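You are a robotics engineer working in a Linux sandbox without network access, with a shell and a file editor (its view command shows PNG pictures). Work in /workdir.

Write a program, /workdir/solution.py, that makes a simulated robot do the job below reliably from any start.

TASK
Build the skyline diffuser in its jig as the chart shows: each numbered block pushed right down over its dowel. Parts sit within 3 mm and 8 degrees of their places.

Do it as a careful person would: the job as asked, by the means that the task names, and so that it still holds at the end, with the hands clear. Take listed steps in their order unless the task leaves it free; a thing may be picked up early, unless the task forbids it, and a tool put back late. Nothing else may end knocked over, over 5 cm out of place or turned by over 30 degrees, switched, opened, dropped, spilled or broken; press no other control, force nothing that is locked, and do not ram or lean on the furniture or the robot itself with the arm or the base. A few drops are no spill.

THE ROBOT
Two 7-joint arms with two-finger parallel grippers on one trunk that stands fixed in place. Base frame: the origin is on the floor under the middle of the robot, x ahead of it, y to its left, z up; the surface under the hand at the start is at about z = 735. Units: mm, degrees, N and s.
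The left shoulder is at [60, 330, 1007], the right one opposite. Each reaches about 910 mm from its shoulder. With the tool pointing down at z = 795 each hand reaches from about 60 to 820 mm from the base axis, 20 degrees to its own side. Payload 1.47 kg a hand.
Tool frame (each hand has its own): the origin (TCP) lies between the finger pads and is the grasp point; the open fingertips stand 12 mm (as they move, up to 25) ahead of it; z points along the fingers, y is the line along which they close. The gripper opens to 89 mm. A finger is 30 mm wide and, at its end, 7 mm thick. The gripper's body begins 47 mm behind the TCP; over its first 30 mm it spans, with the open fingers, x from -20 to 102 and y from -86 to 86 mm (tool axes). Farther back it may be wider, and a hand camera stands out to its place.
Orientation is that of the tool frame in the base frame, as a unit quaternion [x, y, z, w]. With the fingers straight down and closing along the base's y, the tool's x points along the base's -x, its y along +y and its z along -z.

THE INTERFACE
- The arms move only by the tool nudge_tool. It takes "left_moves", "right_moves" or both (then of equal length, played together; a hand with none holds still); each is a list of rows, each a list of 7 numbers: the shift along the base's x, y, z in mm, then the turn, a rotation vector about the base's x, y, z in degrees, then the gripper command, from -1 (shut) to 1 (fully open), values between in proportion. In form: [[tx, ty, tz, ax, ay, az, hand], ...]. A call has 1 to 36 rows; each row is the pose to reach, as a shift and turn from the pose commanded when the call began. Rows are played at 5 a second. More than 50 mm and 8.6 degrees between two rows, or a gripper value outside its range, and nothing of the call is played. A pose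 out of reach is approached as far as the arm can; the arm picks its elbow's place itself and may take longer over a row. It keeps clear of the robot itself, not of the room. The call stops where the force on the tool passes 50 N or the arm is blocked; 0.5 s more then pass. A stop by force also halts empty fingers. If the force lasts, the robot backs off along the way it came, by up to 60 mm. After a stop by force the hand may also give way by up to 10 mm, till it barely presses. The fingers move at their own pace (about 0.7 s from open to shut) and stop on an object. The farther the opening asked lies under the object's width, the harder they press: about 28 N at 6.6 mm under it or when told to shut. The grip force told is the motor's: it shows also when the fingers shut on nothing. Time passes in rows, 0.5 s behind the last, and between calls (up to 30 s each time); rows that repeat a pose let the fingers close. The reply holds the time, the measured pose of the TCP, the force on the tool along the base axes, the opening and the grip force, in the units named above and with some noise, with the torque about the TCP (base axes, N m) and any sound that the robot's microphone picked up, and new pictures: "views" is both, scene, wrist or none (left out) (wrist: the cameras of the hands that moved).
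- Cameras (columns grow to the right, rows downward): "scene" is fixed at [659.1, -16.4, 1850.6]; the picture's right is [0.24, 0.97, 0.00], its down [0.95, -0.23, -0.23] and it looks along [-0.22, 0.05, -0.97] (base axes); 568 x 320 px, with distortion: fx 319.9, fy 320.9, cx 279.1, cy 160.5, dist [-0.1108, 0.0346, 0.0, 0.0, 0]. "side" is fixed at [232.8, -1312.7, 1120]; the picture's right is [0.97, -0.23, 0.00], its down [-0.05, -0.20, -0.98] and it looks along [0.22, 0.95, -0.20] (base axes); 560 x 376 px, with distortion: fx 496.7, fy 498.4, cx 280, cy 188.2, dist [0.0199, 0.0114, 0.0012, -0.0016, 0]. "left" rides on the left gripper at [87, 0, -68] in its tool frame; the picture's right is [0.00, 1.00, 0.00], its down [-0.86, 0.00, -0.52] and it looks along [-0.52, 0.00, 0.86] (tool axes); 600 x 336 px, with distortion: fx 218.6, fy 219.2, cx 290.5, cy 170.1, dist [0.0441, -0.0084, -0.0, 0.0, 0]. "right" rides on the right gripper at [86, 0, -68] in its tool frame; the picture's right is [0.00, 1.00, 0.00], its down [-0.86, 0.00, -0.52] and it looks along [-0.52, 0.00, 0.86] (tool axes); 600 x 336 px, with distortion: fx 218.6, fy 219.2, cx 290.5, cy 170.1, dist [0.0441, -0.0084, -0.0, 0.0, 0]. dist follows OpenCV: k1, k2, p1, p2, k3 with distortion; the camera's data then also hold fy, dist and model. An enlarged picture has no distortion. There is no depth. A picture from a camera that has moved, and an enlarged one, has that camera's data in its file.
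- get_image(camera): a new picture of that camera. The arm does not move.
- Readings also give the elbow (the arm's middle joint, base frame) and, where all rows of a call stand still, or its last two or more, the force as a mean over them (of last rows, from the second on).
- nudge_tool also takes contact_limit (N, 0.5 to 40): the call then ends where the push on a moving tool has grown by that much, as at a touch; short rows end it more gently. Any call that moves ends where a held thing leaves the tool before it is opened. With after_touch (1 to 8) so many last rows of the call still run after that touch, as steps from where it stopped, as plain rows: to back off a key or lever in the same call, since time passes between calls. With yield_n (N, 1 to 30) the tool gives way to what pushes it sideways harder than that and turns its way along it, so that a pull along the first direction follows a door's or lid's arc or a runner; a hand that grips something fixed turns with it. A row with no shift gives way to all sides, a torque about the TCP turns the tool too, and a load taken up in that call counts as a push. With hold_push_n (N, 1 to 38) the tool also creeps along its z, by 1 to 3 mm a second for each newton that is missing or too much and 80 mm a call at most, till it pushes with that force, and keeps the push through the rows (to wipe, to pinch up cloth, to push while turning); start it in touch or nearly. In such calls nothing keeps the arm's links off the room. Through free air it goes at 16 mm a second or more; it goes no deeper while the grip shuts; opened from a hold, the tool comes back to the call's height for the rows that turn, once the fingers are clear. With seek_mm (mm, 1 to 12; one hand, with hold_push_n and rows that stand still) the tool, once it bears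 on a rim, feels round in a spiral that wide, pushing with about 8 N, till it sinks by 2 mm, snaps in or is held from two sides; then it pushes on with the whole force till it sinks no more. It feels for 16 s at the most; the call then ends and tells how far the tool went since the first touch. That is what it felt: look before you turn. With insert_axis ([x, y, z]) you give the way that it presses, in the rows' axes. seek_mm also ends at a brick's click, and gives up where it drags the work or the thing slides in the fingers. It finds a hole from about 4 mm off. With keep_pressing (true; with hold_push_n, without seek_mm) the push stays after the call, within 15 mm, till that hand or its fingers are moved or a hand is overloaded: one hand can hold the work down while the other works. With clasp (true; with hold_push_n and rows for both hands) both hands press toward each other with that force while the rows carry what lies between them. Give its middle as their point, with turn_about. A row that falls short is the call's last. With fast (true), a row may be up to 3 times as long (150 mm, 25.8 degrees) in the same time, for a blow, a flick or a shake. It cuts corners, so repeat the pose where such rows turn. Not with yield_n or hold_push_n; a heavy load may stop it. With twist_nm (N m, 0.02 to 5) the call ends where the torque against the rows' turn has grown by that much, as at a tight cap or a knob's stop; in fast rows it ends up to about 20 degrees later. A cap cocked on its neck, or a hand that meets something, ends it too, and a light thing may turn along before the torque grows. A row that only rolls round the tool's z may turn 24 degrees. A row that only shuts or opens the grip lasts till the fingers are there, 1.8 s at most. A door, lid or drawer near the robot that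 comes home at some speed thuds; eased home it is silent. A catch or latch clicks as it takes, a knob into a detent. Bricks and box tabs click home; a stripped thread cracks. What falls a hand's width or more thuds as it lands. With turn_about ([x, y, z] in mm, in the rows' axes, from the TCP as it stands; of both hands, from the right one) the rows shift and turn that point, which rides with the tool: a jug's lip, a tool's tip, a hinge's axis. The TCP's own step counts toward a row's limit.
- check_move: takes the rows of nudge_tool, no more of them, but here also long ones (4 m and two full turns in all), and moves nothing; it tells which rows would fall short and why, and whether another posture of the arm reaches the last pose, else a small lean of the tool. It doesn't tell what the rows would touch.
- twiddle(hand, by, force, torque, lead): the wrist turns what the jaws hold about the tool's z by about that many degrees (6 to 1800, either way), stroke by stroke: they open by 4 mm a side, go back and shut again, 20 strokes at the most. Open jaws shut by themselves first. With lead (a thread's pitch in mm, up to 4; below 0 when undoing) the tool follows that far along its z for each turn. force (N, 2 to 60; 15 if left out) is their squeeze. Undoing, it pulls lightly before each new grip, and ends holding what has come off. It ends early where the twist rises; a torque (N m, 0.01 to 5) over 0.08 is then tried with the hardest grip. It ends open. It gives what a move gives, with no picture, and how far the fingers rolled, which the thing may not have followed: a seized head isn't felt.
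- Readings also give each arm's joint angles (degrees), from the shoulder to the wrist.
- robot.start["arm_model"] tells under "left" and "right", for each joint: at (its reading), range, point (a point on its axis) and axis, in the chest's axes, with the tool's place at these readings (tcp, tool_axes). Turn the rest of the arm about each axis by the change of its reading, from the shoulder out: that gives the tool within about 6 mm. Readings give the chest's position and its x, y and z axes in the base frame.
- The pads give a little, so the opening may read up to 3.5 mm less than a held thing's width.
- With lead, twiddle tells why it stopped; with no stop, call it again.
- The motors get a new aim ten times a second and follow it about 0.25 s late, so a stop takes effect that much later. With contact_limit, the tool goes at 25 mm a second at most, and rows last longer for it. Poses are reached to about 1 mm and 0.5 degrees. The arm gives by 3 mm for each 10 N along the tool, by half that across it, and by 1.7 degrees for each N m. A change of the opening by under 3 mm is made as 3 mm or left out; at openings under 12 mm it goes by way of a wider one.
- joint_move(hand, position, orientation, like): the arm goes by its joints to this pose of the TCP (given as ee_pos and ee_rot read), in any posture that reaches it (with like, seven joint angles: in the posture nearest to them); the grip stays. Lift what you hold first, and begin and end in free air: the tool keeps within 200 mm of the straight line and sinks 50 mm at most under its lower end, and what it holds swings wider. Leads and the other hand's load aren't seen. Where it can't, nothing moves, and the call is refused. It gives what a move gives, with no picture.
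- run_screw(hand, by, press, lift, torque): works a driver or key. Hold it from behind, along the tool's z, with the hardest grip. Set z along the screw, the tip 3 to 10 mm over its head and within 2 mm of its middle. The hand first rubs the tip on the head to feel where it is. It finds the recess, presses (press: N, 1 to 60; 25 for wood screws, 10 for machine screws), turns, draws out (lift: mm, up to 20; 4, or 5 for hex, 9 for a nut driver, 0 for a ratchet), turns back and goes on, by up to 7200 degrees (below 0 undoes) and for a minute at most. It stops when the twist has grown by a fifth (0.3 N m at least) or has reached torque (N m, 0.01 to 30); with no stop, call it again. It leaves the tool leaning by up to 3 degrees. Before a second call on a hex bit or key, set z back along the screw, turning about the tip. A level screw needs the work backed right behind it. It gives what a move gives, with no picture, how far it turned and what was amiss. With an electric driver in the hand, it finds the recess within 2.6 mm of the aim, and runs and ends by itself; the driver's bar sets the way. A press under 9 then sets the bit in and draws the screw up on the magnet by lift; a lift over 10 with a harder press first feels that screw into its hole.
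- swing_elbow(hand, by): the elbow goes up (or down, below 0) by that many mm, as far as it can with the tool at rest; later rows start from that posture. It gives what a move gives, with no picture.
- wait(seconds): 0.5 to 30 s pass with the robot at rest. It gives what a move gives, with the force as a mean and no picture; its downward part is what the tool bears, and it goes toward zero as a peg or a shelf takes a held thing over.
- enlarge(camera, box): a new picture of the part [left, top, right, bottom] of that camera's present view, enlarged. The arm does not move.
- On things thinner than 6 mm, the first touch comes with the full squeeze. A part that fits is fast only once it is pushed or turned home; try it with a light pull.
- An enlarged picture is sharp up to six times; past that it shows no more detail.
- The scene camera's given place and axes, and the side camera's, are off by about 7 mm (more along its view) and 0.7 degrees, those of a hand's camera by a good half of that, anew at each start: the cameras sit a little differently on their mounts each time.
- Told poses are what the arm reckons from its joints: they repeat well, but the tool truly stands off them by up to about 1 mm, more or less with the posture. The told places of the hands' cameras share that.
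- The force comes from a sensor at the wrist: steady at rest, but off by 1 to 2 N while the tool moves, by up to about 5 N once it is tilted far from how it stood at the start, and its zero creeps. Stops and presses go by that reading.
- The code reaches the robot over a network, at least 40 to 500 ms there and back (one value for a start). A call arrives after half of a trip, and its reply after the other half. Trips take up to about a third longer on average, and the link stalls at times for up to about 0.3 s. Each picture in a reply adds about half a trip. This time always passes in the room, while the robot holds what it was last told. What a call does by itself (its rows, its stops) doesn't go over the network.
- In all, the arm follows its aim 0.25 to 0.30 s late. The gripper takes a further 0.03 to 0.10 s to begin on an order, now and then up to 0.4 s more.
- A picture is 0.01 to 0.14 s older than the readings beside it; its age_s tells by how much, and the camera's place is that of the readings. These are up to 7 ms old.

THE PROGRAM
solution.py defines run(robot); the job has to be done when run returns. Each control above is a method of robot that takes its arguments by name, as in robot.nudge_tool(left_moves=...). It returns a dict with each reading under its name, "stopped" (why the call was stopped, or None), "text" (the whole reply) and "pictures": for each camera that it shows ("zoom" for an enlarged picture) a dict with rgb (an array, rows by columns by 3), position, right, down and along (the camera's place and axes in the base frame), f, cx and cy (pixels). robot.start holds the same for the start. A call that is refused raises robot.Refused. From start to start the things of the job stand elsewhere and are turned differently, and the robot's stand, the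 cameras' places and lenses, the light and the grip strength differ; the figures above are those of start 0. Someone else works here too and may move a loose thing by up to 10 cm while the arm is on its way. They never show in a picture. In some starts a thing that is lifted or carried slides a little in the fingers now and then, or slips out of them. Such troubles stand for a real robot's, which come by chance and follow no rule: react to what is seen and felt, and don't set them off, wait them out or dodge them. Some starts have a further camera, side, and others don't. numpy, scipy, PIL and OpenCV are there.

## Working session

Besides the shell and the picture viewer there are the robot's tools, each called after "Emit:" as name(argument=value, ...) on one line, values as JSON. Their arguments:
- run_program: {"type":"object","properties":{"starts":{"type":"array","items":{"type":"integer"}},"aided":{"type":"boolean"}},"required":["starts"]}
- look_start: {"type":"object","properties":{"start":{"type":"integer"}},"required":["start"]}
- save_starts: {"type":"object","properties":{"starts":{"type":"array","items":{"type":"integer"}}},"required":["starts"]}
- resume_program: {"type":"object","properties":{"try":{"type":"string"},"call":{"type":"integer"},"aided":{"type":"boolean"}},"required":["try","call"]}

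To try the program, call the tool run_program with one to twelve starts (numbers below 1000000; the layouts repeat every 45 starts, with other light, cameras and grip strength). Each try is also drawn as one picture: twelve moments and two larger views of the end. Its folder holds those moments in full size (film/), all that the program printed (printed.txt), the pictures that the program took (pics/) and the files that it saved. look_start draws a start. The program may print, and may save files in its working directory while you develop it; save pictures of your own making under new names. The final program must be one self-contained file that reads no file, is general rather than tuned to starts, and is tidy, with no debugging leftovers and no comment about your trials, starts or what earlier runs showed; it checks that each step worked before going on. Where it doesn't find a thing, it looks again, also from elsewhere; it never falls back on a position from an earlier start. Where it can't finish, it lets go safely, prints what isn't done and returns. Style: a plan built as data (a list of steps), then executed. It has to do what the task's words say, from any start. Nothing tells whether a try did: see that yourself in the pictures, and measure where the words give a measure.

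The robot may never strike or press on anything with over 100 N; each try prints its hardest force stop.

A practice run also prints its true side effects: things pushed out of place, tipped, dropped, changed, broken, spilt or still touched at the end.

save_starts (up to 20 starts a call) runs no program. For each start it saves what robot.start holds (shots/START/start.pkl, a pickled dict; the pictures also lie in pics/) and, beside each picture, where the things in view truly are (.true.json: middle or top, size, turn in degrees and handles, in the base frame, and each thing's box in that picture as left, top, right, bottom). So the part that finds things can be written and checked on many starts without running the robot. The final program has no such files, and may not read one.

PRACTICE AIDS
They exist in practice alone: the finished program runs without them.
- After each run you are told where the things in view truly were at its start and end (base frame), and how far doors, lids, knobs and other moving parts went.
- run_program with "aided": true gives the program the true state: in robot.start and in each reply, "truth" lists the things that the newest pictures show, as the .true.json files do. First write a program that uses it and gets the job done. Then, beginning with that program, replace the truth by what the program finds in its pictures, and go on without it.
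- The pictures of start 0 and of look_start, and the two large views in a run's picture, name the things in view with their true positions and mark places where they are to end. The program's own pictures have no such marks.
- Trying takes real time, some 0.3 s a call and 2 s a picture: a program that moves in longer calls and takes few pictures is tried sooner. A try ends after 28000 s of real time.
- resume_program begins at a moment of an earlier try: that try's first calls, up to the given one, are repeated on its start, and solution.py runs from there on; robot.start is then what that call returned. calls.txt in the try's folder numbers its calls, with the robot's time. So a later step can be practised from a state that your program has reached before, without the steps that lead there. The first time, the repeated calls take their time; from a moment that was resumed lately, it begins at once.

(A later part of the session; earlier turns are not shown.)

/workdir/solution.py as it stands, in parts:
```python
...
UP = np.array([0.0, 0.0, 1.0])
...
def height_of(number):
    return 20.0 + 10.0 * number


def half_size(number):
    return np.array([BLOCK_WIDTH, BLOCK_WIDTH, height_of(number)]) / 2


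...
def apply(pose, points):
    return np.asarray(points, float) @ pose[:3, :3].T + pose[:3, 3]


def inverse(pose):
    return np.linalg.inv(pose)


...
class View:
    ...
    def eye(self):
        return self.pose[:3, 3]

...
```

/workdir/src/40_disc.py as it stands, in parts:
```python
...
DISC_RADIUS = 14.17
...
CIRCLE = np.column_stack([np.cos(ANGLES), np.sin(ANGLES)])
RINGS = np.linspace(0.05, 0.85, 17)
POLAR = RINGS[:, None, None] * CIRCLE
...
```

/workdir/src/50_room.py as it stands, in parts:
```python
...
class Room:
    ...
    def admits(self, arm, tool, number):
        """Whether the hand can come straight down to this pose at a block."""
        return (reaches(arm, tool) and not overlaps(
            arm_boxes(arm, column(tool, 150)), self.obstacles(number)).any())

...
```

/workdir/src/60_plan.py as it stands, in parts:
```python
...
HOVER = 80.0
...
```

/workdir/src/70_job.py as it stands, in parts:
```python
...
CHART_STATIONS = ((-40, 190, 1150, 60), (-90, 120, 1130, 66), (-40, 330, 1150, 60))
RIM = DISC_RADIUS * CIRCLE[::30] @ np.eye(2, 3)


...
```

```bash
cd /workdir && cat src/50_room.py src/60_plan.py; cat dev/logwrap.py dev/util.py dev/calls.py dev/offline.py
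```

```text
# ---------------------------------------------------------------------------- keeping clear

OPENING = 58.0
FINGERTIP = 24.0
PAD_HALF_WIDTH = 16.0
WRIST_BACK, WRIST_OFFSET, REACH = 247.0, 76.0, 632.0
MOST_TWIST, MOST_LEAN = 135.0, 62.0


def box(x, y, z):
    """A box, as the matrix that maps the cube of side 2 onto it."""
    limits = np.sort(np.array([x, y, z], float))
    return frame(limits.mean(1)) @ np.diag([*np.ptp(limits, axis=1) / 2, 1])


def block_box(number, margin=0.0):
    return np.diag([*half_size(number) + margin, 1])


FINGERS = np.array([box((-x, x), (side * 20, side * y), z) for side in (-1, 1) for x, y, z in (
    (PAD_HALF_WIDTH, OPENING / 2 + 7, (-17, FINGERTIP)), (8.5, OPENING / 2 + 14, (-17, 16)),
    (15, 50, (-47, -17)), (7, 64, (-47, -29)), (7, 78, (-60, -38)))])
BODY = np.array([box((-24, 30), (-53, 53), (-100, -47)), box((-39, 39), (-52, 52), (-160, -100)),
                 box((-58, -33), (-18, 18), (-122, -82)), box((76, 110), (-18, 18), (-100, -64)),
                 box((36, 85), (-8, 8), (-128, -88)), box((-40, 40), (-40, 40), (-260, -155))])
HAND = np.concatenate([FINGERS, BODY])


def overlaps(ours, theirs):
    """For each of their boxes, whether one of ours cuts it."""
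    apart = ours[:, None, :3, 3] - theirs[:, :3, 3]
    spans = abs(ours[:, None, :3, :3]).sum(-1) + abs(theirs[:, :3, :3]).sum(-1)
    i, j = np.nonzero((abs(apart) < spans).all(-1))
    a, b = ours[i, :3, :3].swapaxes(1, 2), theirs[j, :3, :3].swapaxes(1, 2)
    axes = unit(np.hstack([a, b, np.cross(a[:, :, None], b[:, None]).reshape(-1, 9, 3)]))
    spans = abs(axes @ np.hstack([a, b]).swapaxes(1, 2)).sum(-1)
    cut = (abs(axes @ apart[i, j, :, None])[..., 0] <= spans + 0.01).all(1)
    return np.isin(range(len(theirs)), j[cut])


def wrists(arm, poses):
    """Where the wrist's middle lies for tool poses, and the way to it from the tool's axis."""
    along = poses[:, :3, 2]
    back = poses[:, :3, 3] - WRIST_BACK * along
    inward = unit(np.cross(along, np.cross(arm.shoulder - back, along)))
    return back + WRIST_OFFSET * inward, inward


def stretch(arm, poses):
    return length(wrists(arm, np.array(poses))[0] - arm.shoulder).max()


def reaches(arm, pose):
    return (lean_of(pose @ FINGERS_DOWN) < MOST_LEAN and abs(arm.twist(pose)) < MOST_TWIST
            and stretch(arm, [pose]) < REACH)


def arm_boxes(arm, poses, parts=HAND):
    """The boxes that the hand, the wrist and the forearm fill at these tool poses."""
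    poses = np.array(poses)
    middle, inward = wrists(arm, poses)
    to_elbow = unit(arm.shoulder + 60 * UP - middle)
    limbs = []
    for centre, way, other, halves in (
            (middle - inward * WRIST_OFFSET / 2, inward, poses[:, :3, 2], (98, 60, 60, 1)),
            (middle + to_elbow * 150, to_elbow, UP, (150, 55, 55, 1))):
        across = unit(np.cross(other, way))
        limb = np.tile(np.eye(4), (len(poses), 1, 1))
        limb[:, :3] = np.dstack([way, across, np.cross(way, across), centre])
        limbs.append(limb * halves)
    return np.concatenate([(poses[:, None] @ parts).reshape(-1, 4, 4), *limbs])


def column(pose, height):
    """Poses on the way straight up."""
    return [shifted(pose, UP * z) for z in np.linspace(0, height, int(abs(height) / 15) + 2)]


class Room:
    """What stands on the table: the fixed things, and the blocks where they were last seen."""

    def __init__(self, board, chart):
        self.board = board
        self.fixed = np.array([
            box((-2000, 2000), (-2000, 2000), (0, TABLE + 4)),
            board @ box((-111, 91), (-113, 113), (-BOARD_THICKNESS, 4)),
            board @ box((-49, 49), (-70, 70), (0, DOWEL_HEIGHT + 2)),
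            board @ box((175, 600), (-900, 900), (-BOARD_THICKNESS, 263)),
            chart @ box((-160, 285), (-220, 185), (-200, 14))])
        self.blocks = {}
        self.seated = set()
        self.spots = []

    def mark_spots(self):
        """Notes places on the table to put a block aside, within the area that the blocks take up."""
        own = apply(inverse(self.board), [pose[:3, 3] for pose in self.blocks.values()])
        low, high = own.min(0), own.max(0)
        self.spots = [apply(self.board, (x, y, -BOARD_THICKNESS))
                      for x in np.linspace(low[0], high[0], 8) for y in np.linspace(low[1], high[1], 21)]

    def obstacles(self, without=None, margin=0.0):
        """The fixed things and all blocks but one."""
        return np.array([*self.fixed] + [
            pose @ block_box(number, margin + (2.5 if number in self.seated else 5))
            for number, pose in self.blocks.items() if number != without])

    def changed(self, poses):
        """The room as it would be with some blocks elsewhere, or away (None)."""
        room = copy.copy(self)
        room.blocks = {number: pose for number, pose in {**self.blocks, **poses}.items()
                       if pose is not None}
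        return room

    def admits(self, arm, tool, number):
        """Whether the hand can come straight down to this pose at a block."""
        return (reaches(arm, tool) and not overlaps(
            arm_boxes(arm, column(tool, 150)), self.obstacles(number)).any())

    def way(self, arm, start, end, number=None, held=None, slack=0.0):
        """The corners of the lowest free way, up, across and down; `held` is the load's pose."""
        obstacles = self.obstacles(number, margin=12)
        parts, lowest = HAND, min(start[2, 3], end[2, 3])
        if held is not None:
            parts = np.concatenate([HAND, [held @ block_box(number, 5 - slack)]])
            lowest = max(start[2, 3], end[2, 3]) + 28
        for z in np.arange(lowest, 1130, 8 - slack):
            up, over = (at_height(pose, max(z, pose[2, 3])) for pose in (start, end))
            across = [up] + arm.line(up, over, 15)
            if stretch(arm, across) > max(REACH, stretch(arm, [start])) + 2 + slack:
                return None
            if not overlaps(arm_boxes(arm, across, parts), obstacles).any():
                return [up, over, end]
        return None


# ---------------------------------------------------------------------------- choosing moves

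TILTS = (0, 15, -15, 30, -30, 45, -45, 60)
DEPTHS = {34: 0, 24: 7, 15: 25}     # how far the fingers reach under a block's top, and its cost
HOVER = 80.0
QUARTERS = [frame(turn=UP * angle) for angle in (0, 90, 180, 270)]
AXIS_TURNS = Rotation.create_group("O").as_matrix()

# `grip` is the tool's pose in the block's frame, `goal` the block's pose when it is let go.
Move = namedtuple("Move", "cost number arm grip goal")


def grips(number, pose):
    """The ways to take a block from above, as it stands or lies: each with its cost."""
    for turn in AXIS_TURNS:
        rest = np.eye(4)
        rest[:3, :3] = turn
        half = abs(half_size(number) @ turn)
        if lean_of(pose @ rest) > 55 or abs(turn[2, 1]) > 0.5:
            continue
        for tilt, depth in itertools.product(TILTS, DEPTHS):
            rise = (FINGERTIP / 2 * np.cos(np.radians(tilt))
                    + PAD_HALF_WIDTH * np.sin(np.radians(abs(tilt))))
            for offset in {0, max(half[0] - 18, 0) * (half[0] > 21), min(18 - half[0], 0) * (half[0] > 21)}:
                grip = (rest @ tool_pose((offset, 0, half[2] - depth + rise), 0, tilt)
                        @ frame((0, 0, -FINGERTIP / 2)))
                if not overlaps(grip @ BODY, block_box(number, 3)[None]).any():
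                    yield DEPTHS[depth] + abs(tilt - 5) / 4 + 20 * (tilt > 45) + abs(offset) / 5, grip


def strain(arm, tool):
    """The cost of a tool pose near the limits of the arm."""
    return max(abs(arm.twist(tool)) - 90, 0) / 6 + max(stretch(arm, [tool]) - 560, 0) / 5


def takes(room, arms, number):
    """All (cost, arm, grip) with which a block can be taken where it is."""
    pose = room.blocks[number]
    return [(cost + strain(arm, pose @ grip), arm, grip)
            for cost, grip in grips(number, pose) for arm in arms
            if room.admits(arm, pose @ grip, number)
            and stretch(arm, [shifted(pose @ grip, UP * HOVER)]) < REACH]


def shows_disc(grip, number):
    """Whether the hand's camera sees the disc of the block that it holds."""
    return unit(apply(grip, (87, 0, -68)) - UP * height_of(number) / 2)[2] > 0.25


def best_move(room, number, options, goals):
    """The cheapest of the takes that can also put the block down in one of the goal poses."""
    start = room.blocks[number]
    moves = [Move(cost + strain(arm, goal @ grip) + difference(start, goal)[1] / 40,
                  number, arm, grip, goal)
             for cost, arm, grip in options for goal in goals if reaches(arm, goal @ grip)]
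    for move in sorted(moves, key=lambda move: move.cost):
        if room.admits(move.arm, move.goal @ move.grip, number) and room.way(
                move.arm, start @ move.grip, move.goal @ move.grip, number, inverse(move.grip)):
            return move
    return None


def seating_move(room, arms, number, seat, options=None):
    """A move that takes an upright block straight to its seat."""
    if lean_of(room.blocks[number]) > 20:
        return None
    options = takes(room, arms, number) if options is None else options
    return best_move(room, number, [option for option in options if shows_disc(option[2], number)],
                     [seat @ quarter for quarter in QUARTERS])


def free_places(room, number, rest):
    """Poses on the free table for a block that is turned by `rest`, roomy and near ones first."""
    others = [pose[:2, 3] for other, pose in room.blocks.items() if other != number]
    obstacles = room.obstacles(number)[1:]
    rise = UP * abs(rest[2, :3]) @ half_size(number)
    places = []
    for spot, yaw in itertools.product(room.spots, (0, 45)):
        place = frame(spot + UP * rise, UP * (yaw + bearing(room.board[:3, 0]))) @ rest
        if not overlaps(place @ block_box(number, 25)[None], obstacles).any():
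            elbow_room = min([length(spot[:2] - other) for other in others] + [150])
            places.append((length(spot[:2] - room.blocks[number][:2, 3]) / 4 + spot[0] / 3
                           - elbow_room + yaw / 3, place))
    return [place for _, place in sorted(places, key=lambda pair: pair[0])]


def aside_move(room, number, options, rest, helps, patience=40):
    """A move to a free place on the table, such that `helps` holds for the room after it."""
    for place in free_places(room, number, rest)[:patience]:
        goals = [frame(place[:3, 3]) @ quarter @ shifted(place, -place[:3, 3]) for quarter in QUARTERS]
        move = best_move(room, number, options, goals[::1 if lean_of(rest) % 180 < 1 else 2])
        if move and helps(room.changed({number: move.goal})):
            return move
    return None


def own_move(room, arms, number, seat):
    """The next move of a block toward its seat: straight there, or to where it can be taken anew."""
    options = takes(room, arms, number)
    if not options or not any(shows_disc(grip, number) for _, _, grip
                              in takes(room.changed({number: seat}), arms, number)):
        return None
    return (seating_move(room, arms, number, seat, options)
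            or aside_move(room, number, options, np.eye(4),
                          lambda after: seating_move(after, arms, number, seat)))


def next_move(room, arms, number, seat):
    """The next move for a block; where others leave it no room, one of those goes aside."""
    move = own_move(room, arms, number, seat)
    if move:
        return move
    here = room.blocks[number][:2, 3]
    loose = sorted(set(room.blocks) - room.seated - {number},
                   key=lambda other: length(room.blocks[other][:2, 3] - here))
    for count in (1, 2, 3):
        for others in itertools.combinations(loose[:5], count):
            if not own_move(room.changed(dict.fromkeys(others)), arms, number, seat):
                continue
            for other in others:
                gone = dict.fromkeys(set(others) - {other})
                move = aside_move(room, other, takes(room, arms, other), np.eye(4),
                                  lambda after: own_move(after.changed(gone), arms, number, seat))
                if move:
                    return move
    return None


import pickle as _pickle, traceback as _tb, time as _time
class _Log:
    def __init__(s,robot):
        s._r=robot;s.start=robot.start;s.Refused=robot.Refused;s.log=[('start',{},s._slim(robot.start,True))];s.cpu=_time.process_time()
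    def _slim(s,r,keep=False):
        r=dict(r)
        if not keep: r['pictures']={k:dict(p,rgb=None) for k,p in r.get('pictures',{}).items()}
        return r
    def __getattr__(s,name):
        def call(**kw):
            try: r=getattr(s._r,name)(**kw)
            except s._r.Refused as e:
                s.log.append((name,kw,('refused',str(e))));print('REFUSED',name,e);raise
            s.log.append((name,kw,s._slim(r)));return r
        return call
_run=run
def run(robot):
    L=_Log(robot)
    try: _run(L)
    finally:
        _pickle.dump(L.log,open('log.pkl','wb'))
        print('cpu %.0f s, calls %d'%(_time.process_time()-L.cpu,len(L.log)))
import builtins as _b
_out=[]
def print(*a,**k): _out.append(' '.join(map(str,a)))
_run2=run
def run(robot):
    try: _run2(robot)
    finally:
        open('out.txt','w').write('\n'.join(_out)+'\n');_b.print('\n'.join(l[:160] for l in _out[-2:]))
import sys,glob,pickle,json,os,numpy as np,cv2
def load(run):
    """log entries with pictures filled in"""
    L=pickle.load(open(run+'/log.pkl','rb'))
    files=[f for f in sorted(glob.glob(run+'/pics/*.png')) if not os.path.basename(f).startswith('000_')]
    files.sort(key=lambda f:int(os.path.basename(f).split('_')[0]))
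    i=0
    for name,kw,r in L[1:]:
        if isinstance(r,dict):
            for k,p in r['pictures'].items():
                p['file']=files[i];i+=1
    assert i==len(files),(i,len(files))
    return L
def pic(p):
    return dict(p,rgb=cv2.imread(p['file'])[:,:,::-1].copy()) if p.get('rgb') is None else p
def sheet(ims,out='tmp/a.png',cols=3,size=(600,336),labels=None):
    o=[]
    for i,im in enumerate(ims):
        im=cv2.resize(np.ascontiguousarray(im[:,:,::-1]),size,interpolation=cv2.INTER_AREA);cv2.putText(im,str(labels[i] if labels else i),(3,15),0,.5,(0,0,255));o.append(im)
    while len(o)%cols:o.append(o[0]*0)
    cv2.imwrite(out,np.vstack([np.hstack(o[i:i+cols]) for i in range(0,len(o),cols)]))
def src(*names):
    g={'__name__':'sol'}
    exec(compile(''.join(open(f).read() for f in sorted(glob.glob('/workdir/src/*.py'))),'/workdir/tmp/all.py','exec'),g)
    open('/workdir/tmp/all.py','w').write(''.join(open(f).read() for f in sorted(glob.glob('/workdir/src/*.py'))))
    del g["__name__"]
    return g
if __name__=='__main__':
    L=load(sys.argv[1]);P=[(i,p) for i,(n,k,r) in enumerate(L) if i and isinstance(r,dict) for p in r['pictures'].values()]
    a=int(sys.argv[2]) if len(sys.argv)>2 else 0;b=int(sys.argv[3]) if len(sys.argv)>3 else 999
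    P=[x for x in P if a<=x[0]<=b]
    sheet([pic(p)['rgb'] for i,p in P],cols=4,size=(450,252),labels=[i for i,p in P])
import sys,pickle,numpy as np
np.set_printoptions(suppress=True,precision=1,linewidth=220)
L=pickle.load(open(sys.argv[1]+'/log.pkl','rb'));a=int(sys.argv[2]);b=int(sys.argv[3]) if len(sys.argv)>3 else len(L)
for i in range(a%len(L),min(b+1,len(L))):
    n,k,r=L[i]
    if not isinstance(r,dict): print(i,n,r);continue
    if n=='nudge_tool':
        s='left' if 'left_moves' in k else 'right';rows=k[s+'_moves']
        print(i,s[0],len(rows),np.array(rows[-1]),{x:y for x,y in k.items() if 'moves' not in x and x!='views'},'t',r['t'],r[s+'_ee_pos'],r[s+'_ft_force'],'w',r[s+'_gripper_width'],(r['stopped'] or '')[:200])
        if len(sys.argv)>4: print('    ',r['text'])
    else: print(i,n,k)
import sys;sys.path.insert(0,'dev')
from util import *
globals().update(src())
import time
np.set_printoptions(suppress=True,precision=1,linewidth=200)
ORDER=[9,6,4,7,3,2,10,11,1,5,12,8]
def layout(s):
    T={}
    for f in glob.glob(f'shots/{s}/pics/*.true.json'):
        for t in json.load(open(f))['things']:
            T[round((t['size'][2]-20)/10) if 'diffuser block' in t['name'] and 'size' in t else t['name']]=t
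    return T
class R: pass
def setup(s):
    T=layout(s);r=R();r.start=pickle.load(open(f'shots/{s}/start.pkl','rb'))
    arms=[Arm(r,h) for h in HANDS]
    for a in arms: a.roll=0
    if 'diffuser board' not in T: return None
    b=T['diffuser board'];board=frame(np.add(b['centre'],(10,0,0)))
    c=T.get('diffuser chart',dict(centre=np.add(b['centre'],(230,-230,127)),yaw=-90))
    chart=frame(c['centre'],UP*c['yaw'])@frame((-62,-19,0),(58,0,0))
    room=Room(board,chart)
    for n in NUMBERS:
        if n in T: room.blocks[n]=frame(T[n]['centre'],UP*T[n]['yaw'])
    room.mark_spots()
    return room,arms,board
def desc(m):
    g=m.grip;t=np.degrees(np.arcsin(np.clip(g[2,0],-1,1)));return f'{m.number}{m.arm.side[0]}{t:+.0f}'
if __name__=='__main__':
  for s in map(int,sys.argv[1:]):
    x=setup(s)
    if not x: print(s,'no board');continue
    room,arms,board=x;out=[];t0=time.time()
    for n in NUMBERS:
        if n not in room.blocks: out.append(f'({n}?)')
        seat=board@frame(DOWELS[ORDER.index(n)]+UP*height_of(n)/2)
        for k in range(5):
            if n not in room.blocks: break
            m=next_move(room,arms,n,seat)
            if not m: out.append(f'FAIL{n}');break
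            room.blocks[m.number]=m.goal
            done=m.number==n and length(m.goal[:3,3]-seat[:3,3])<1
            out.append(desc(m)+(f'/{m.cost:.0f}' if done else '>aside'))
            if done: break
        room.blocks[n]=seat;room.seated.add(n)
    print(s,board[:2,3],f'{time.time()-t0:.0f}s',' '.join(out),flush=True)
```

```bash
cd /workdir && cat runs/014_start6/out.txt; ls runs/014_start6; grep -H -E "moved|slid|not between|width|not seen|seek|again" runs/014_*/out.txt | grep -v start6 | head -60
```

```text
left board [566.7 -70.5 747.2] [0.   0.   0.63] mount [-4.6  0.5  4.3] [ 0.06  0.5  -0.59]
right board [567.5 -68.2 746.9] [0.   0.   0.66] mount [-1.9 -3.6 -5.4] [-0.27  0.9  -0.3 ]
chart: [9, 6, 4, 7, 3, 2, 10, 11, 1, 5, 12, 8]
move 1 right tilt 15 cost 28
not between the fingers 1
move 1 right tilt 15 cost 28
not between the fingers 1
move 1 right tilt 15 cost 28
not between the fingers 1
move 1 right tilt 15 cost 28
not between the fingers 1
move 1 right tilt 15 cost 28
not between the fingers 1
move 1 right tilt 15 cost 28
width 40.0
move 1 right tilt 15 cost 28
not between the fingers 1
move 1 right tilt 15 cost 28
not between the fingers 1
move 1 right tilt 15 cost 28
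not between the fingers 1
move 1 right tilt 15 cost 28
not between the fingers 1
Stopped: block 1 did not go down over its dowel. Not done: seat block 1, seat block 2, seat block 3, seat block 4, seat block 5, seat block 6, seat block 7, seat block 8, seat block 9, seat block 10, seat block 11, seat block 12, take the hands away
cpu 7 s, calls 103
calls.txt
film
film.png
log.pkl
out.txt
pics
printed.txt
solution.py
runs/014_start3/out.txt:not between the fingers 2
runs/014_start3/out.txt:moved 2 [ 613. -167.  755.] [ 523. -190.  755.] 230
runs/014_start3/out.txt:  again: rise 0.0 off [-0.1 -0.3]
runs/014_start3/out.txt:  again: rise 0.5 off [-0.3 -0. ]
runs/014_start4/out.txt:moved 4 [ 646. -365.  765.] [ 636. -364.  765.] 411
runs/014_start4/out.txt:moved 6 [ 569. -417.  775.] [ 578. -414.  775.] 386
runs/014_start4/out.txt:moved 3 [ 531. -498.  760.] [ 540. -497.  760.] 428
runs/014_start4/out.txt:moved 2 [ 457. -334.  755.] [ 463. -329.  755.] 353
runs/014_start4/out.txt:  again: rise -1.0 off [ 0.7 -0.4]
runs/014_start4/out.txt:  again: rise -0.3 off [0.8 0. ]
runs/014_start7/out.txt:  again: rise 9.9 off [ 0.2 -0.5]
runs/014_start7/out.txt:  seek: rise 0.4 off [-1.4 -0.1]
runs/014_start7/out.txt:  again: rise -0.5 off [-0.5  0.1]
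runs/014_start8/out.txt:  again: rise -0.5 off [ 0.4 -0.4]
runs/014_start8/out.txt:  again: rise -1.8 off [-0.8  0.3]
runs/014_start9/out.txt:  again: rise -0.5 off [ 0.7 -0.2]
runs/014_start9/out.txt:not between the fingers 4
runs/014_start9/out.txt:moved 4 [ 565. -425.  765.] [ 516. -351.  765.] 222
runs/014_start9/out.txt:  again: rise -0.9 off [-0.1 -0.2]
runs/014_start9/out.txt:moved 5 [ 574. -148.  782.] [ 583. -136.  794.] 338
```

```bash
cd /workdir && python3 dev/calls.py runs/014_start6 32 52; python3 dev/util.py runs/014_start6 32 80
```

```text
32 r 5 [-104.6  -90.     6.    -0.    29.    -0.     1. ] {} t 89.4 [438.5, -348.3, 1046.6] [0.3, -0.2, -0.5] w 88.9 
33 enlarge {'camera': 'right', 'box': [0, 0, 600, 336]}
34 r 5 [150.   -0.    0.2  -0.   -0.   -0.    1. ] {} t 91.8 [588.5, -348.5, 1047.8] [0.4, -0.1, -0.4] w 88.9 
35 enlarge {'camera': 'right', 'box': [0, 0, 600, 336]}
36 r 8 [-258.5  -81.6   32.6   -0.    16.    -0.     1. ] {} t 94.8 [329.7, -429.8, 1079.9] [0.0, -0.1, -0.4] w 88.9 
37 l 8 [ 108.5 -218.2  -32.8   -0.1  -15.9   -0.     1. ] {} t 97.3 [438.0, 211.2, 1047.0] [0.6, -0.4, 1.1] w 88.9 
38 enlarge {'camera': 'left', 'box': [0, 0, 600, 336]}
39 l 8 [-108.3  218.4   32.9   -0.    16.     0.1    1. ] {} t 100.5 [329.8, 430.1, 1080.2] [0.0, -0.4, 0.8] w 88.9 
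40 r 20 [ 118.5  591.3 -222.6   -0.1    0.1   93.7    0.3] {} t 105.5 [448.3, 161.4, 856.8] [-0.1, 0.1, -0.6] w 58.1 
41 enlarge {'camera': 'right', 'box': [0, 0, 600, 336]}
42 enlarge {'camera': 'right', 'box': [242, 132, 332, 215]}
43 r 9 [ -2.    4.6 -79.8   0.   -0.    0.4   0.3] {} t 109.2 [446.9, 166.0, 777.3] [0.0, -0.3, -0.8] w 58.1 
44 enlarge {'camera': 'right', 'box': [226, 174, 353, 281]}
45 r 4 [ 1.8 -4.6 80.   0.   0.  -0.4  0.3] {} t 111.4 [448.3, 161.4, 857.4] [-0.1, -0.1, -0.4] w 58.1 
46 r 2 [-2.   4.6 -0.   0.   0.   0.3  0.3] {} t 112.8 [446.4, 166.2, 857.0] [0.3, 0.1, -0.3] w 58.1 
47 enlarge {'camera': 'right', 'box': [0, 0, 600, 336]}
48 enlarge {'camera': 'right', 'box': [245, 138, 334, 220]}
49 r 8 [ -0.1   0.2 -79.9   0.    0.    0.    0.3] {} t 116.3 [446.4, 166.2, 777.1] [0.0, 0.0, -0.7] w 58.1 
50 enlarge {'camera': 'right', 'box': [226, 174, 353, 281]}
51 r 4 [ 0.  -0.3 80.1  0.   0.   0.   0.3] {} t 118.4 [446.3, 165.5, 857.8] [0.0, 0.0, -0.4] w 58.1 
52 r 2 [-0.   0.5 -0.1  0.   0.   0.   0.3] {} t 119.9 [445.9, 166.6, 857.5] [0.1, -0.2, -0.7] w 58.1 
```

View /workdir/tmp/a.png

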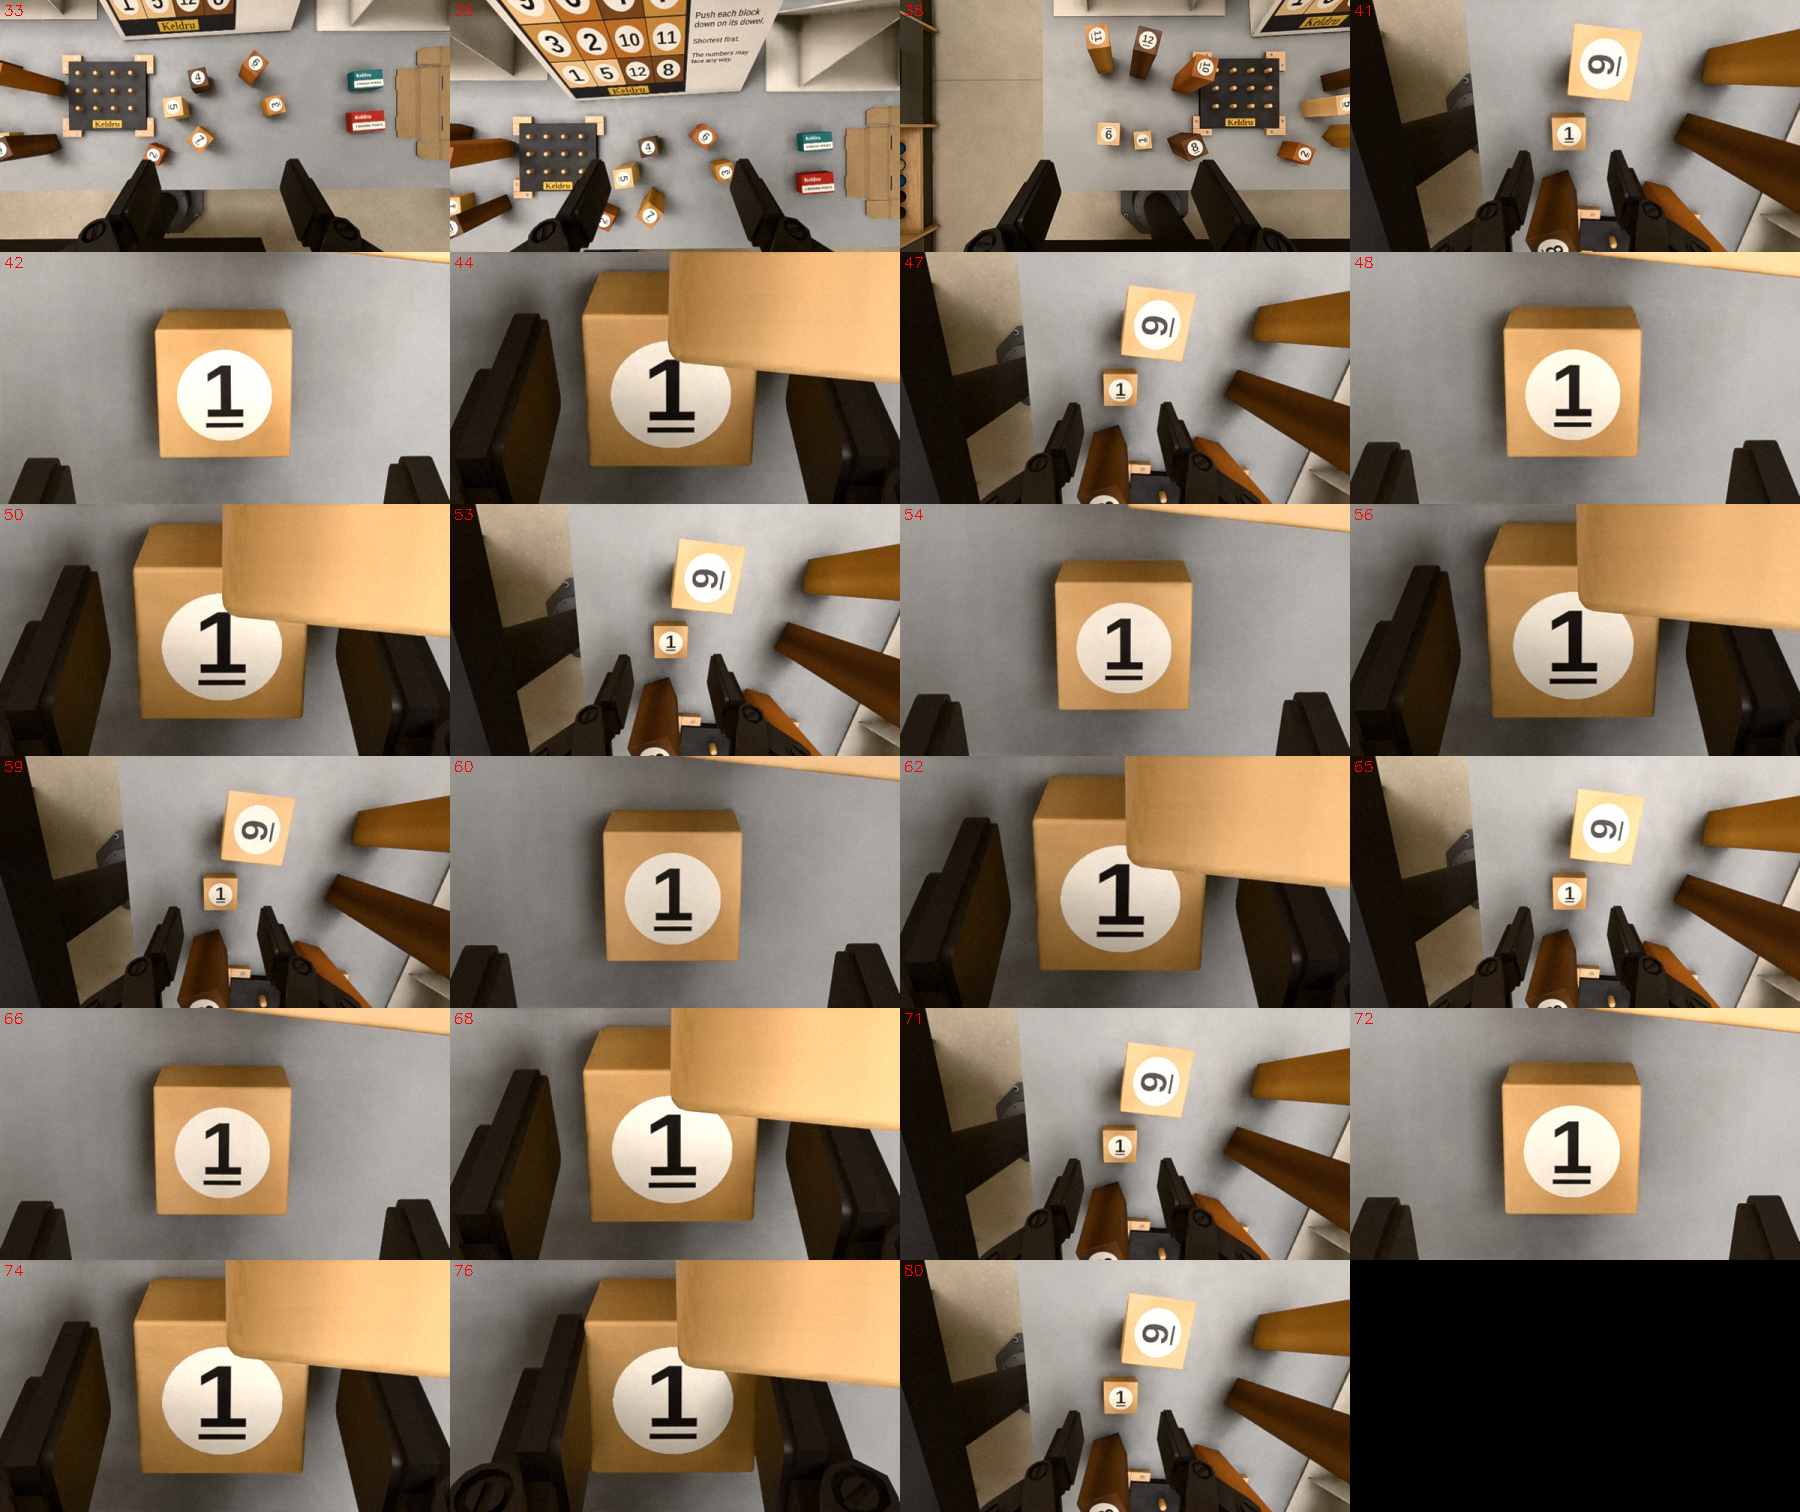

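```bash
cd /workdir && python3 - <<'E'
import re
p='src/50_room.py';s=open(p).read()
s=s.replace('''    def way(self, arm, start''','''    def hides(self, number, eye):
        """Whether other blocks hide a block's disc from this point."""
        rim = apply(self.blocks[number], RIM * 1.2 + UP * height_of(number) / 2)
        points = np.linspace(eye, rim, 40).reshape(-1, 3) if False else np.linspace(np.broadcast_to(eye, rim.shape), rim, 40)
        return any((abs(apply(inverse(pose), points)) < half_size(other) + 3).all(-1).any()
                   for other, pose in self.blocks.items() if other != number)

    def way(self, arm, start''').replace("np.linspace(eye, rim, 40).reshape(-1, 3) if False else ","")
open(p,'w').write(s)
p='src/70_job.py';s=open(p).read()
s=s.replace("RIM = DISC_RADIUS * CIRCLE[::30] @ np.eye(2, 3)\n","")
open(p,'w').write(s)
p='src/40_disc.py';s=open(p).read()
s=s.replace("RINGS = np","RIM = DISC_RADIUS * CIRCLE[::15] @ np.eye(2, 3)\nRINGS = np").replace("CIRCLE[::15]","CIRCLE[::30]")
open(p,'w').write(s)
p='src/60_plan.py';s=open(p).read()
s=s.replace('''            if room.admits(arm, pose @ grip, number)
''','''            if room.admits(arm, pose @ grip, number)
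            and not any(room.hides(number, apply(pose @ grip, (87, 0, -68)) + UP * z) for z in (0, HOVER))
''')
open(p,'w').write(s)
E
OMP_NUM_THREADS=1 python3 dev/offline.py 6 2 11 12; cat src/*.py dev/logwrap.py > solution.py
```

```text
6 [565. -70.] 4s 9l+0>aside 1r+15/28 2l+0/9 3r+0/28 4r+0/2 5r+0/1 6r+0/2 7r+0/2 8r+0/2 9l+15/2 10l+15/3 11l+15/13 12l+0/2
2 [715.  30.] 2s 1l+30/32 2l+30/15 3r+45/50 4r+30/13 5r+45/10 6r+45/39 7r+30/17 8r+15/4 9l+30/13 10l+30/6 11l+45/28 12l+45/18
11 [665. -20.] 3s 1l+0/27 2l+15/10 3r+30/36 4r+15/6 5r+15/3 6r+30/16 7r+15/10 8r+0/2 9l+15/13 10l+45/35 11l+45/21 12l+15/3
12 [565. -20.] 5s 1l+0/27 2r+0/9 3r+0/27 4r+0/2 FAIL5 6r+30/9 7r+0/1 8r+0/1 9l+0/2 10l+0/2 11l+15/10 12l+0/4
```

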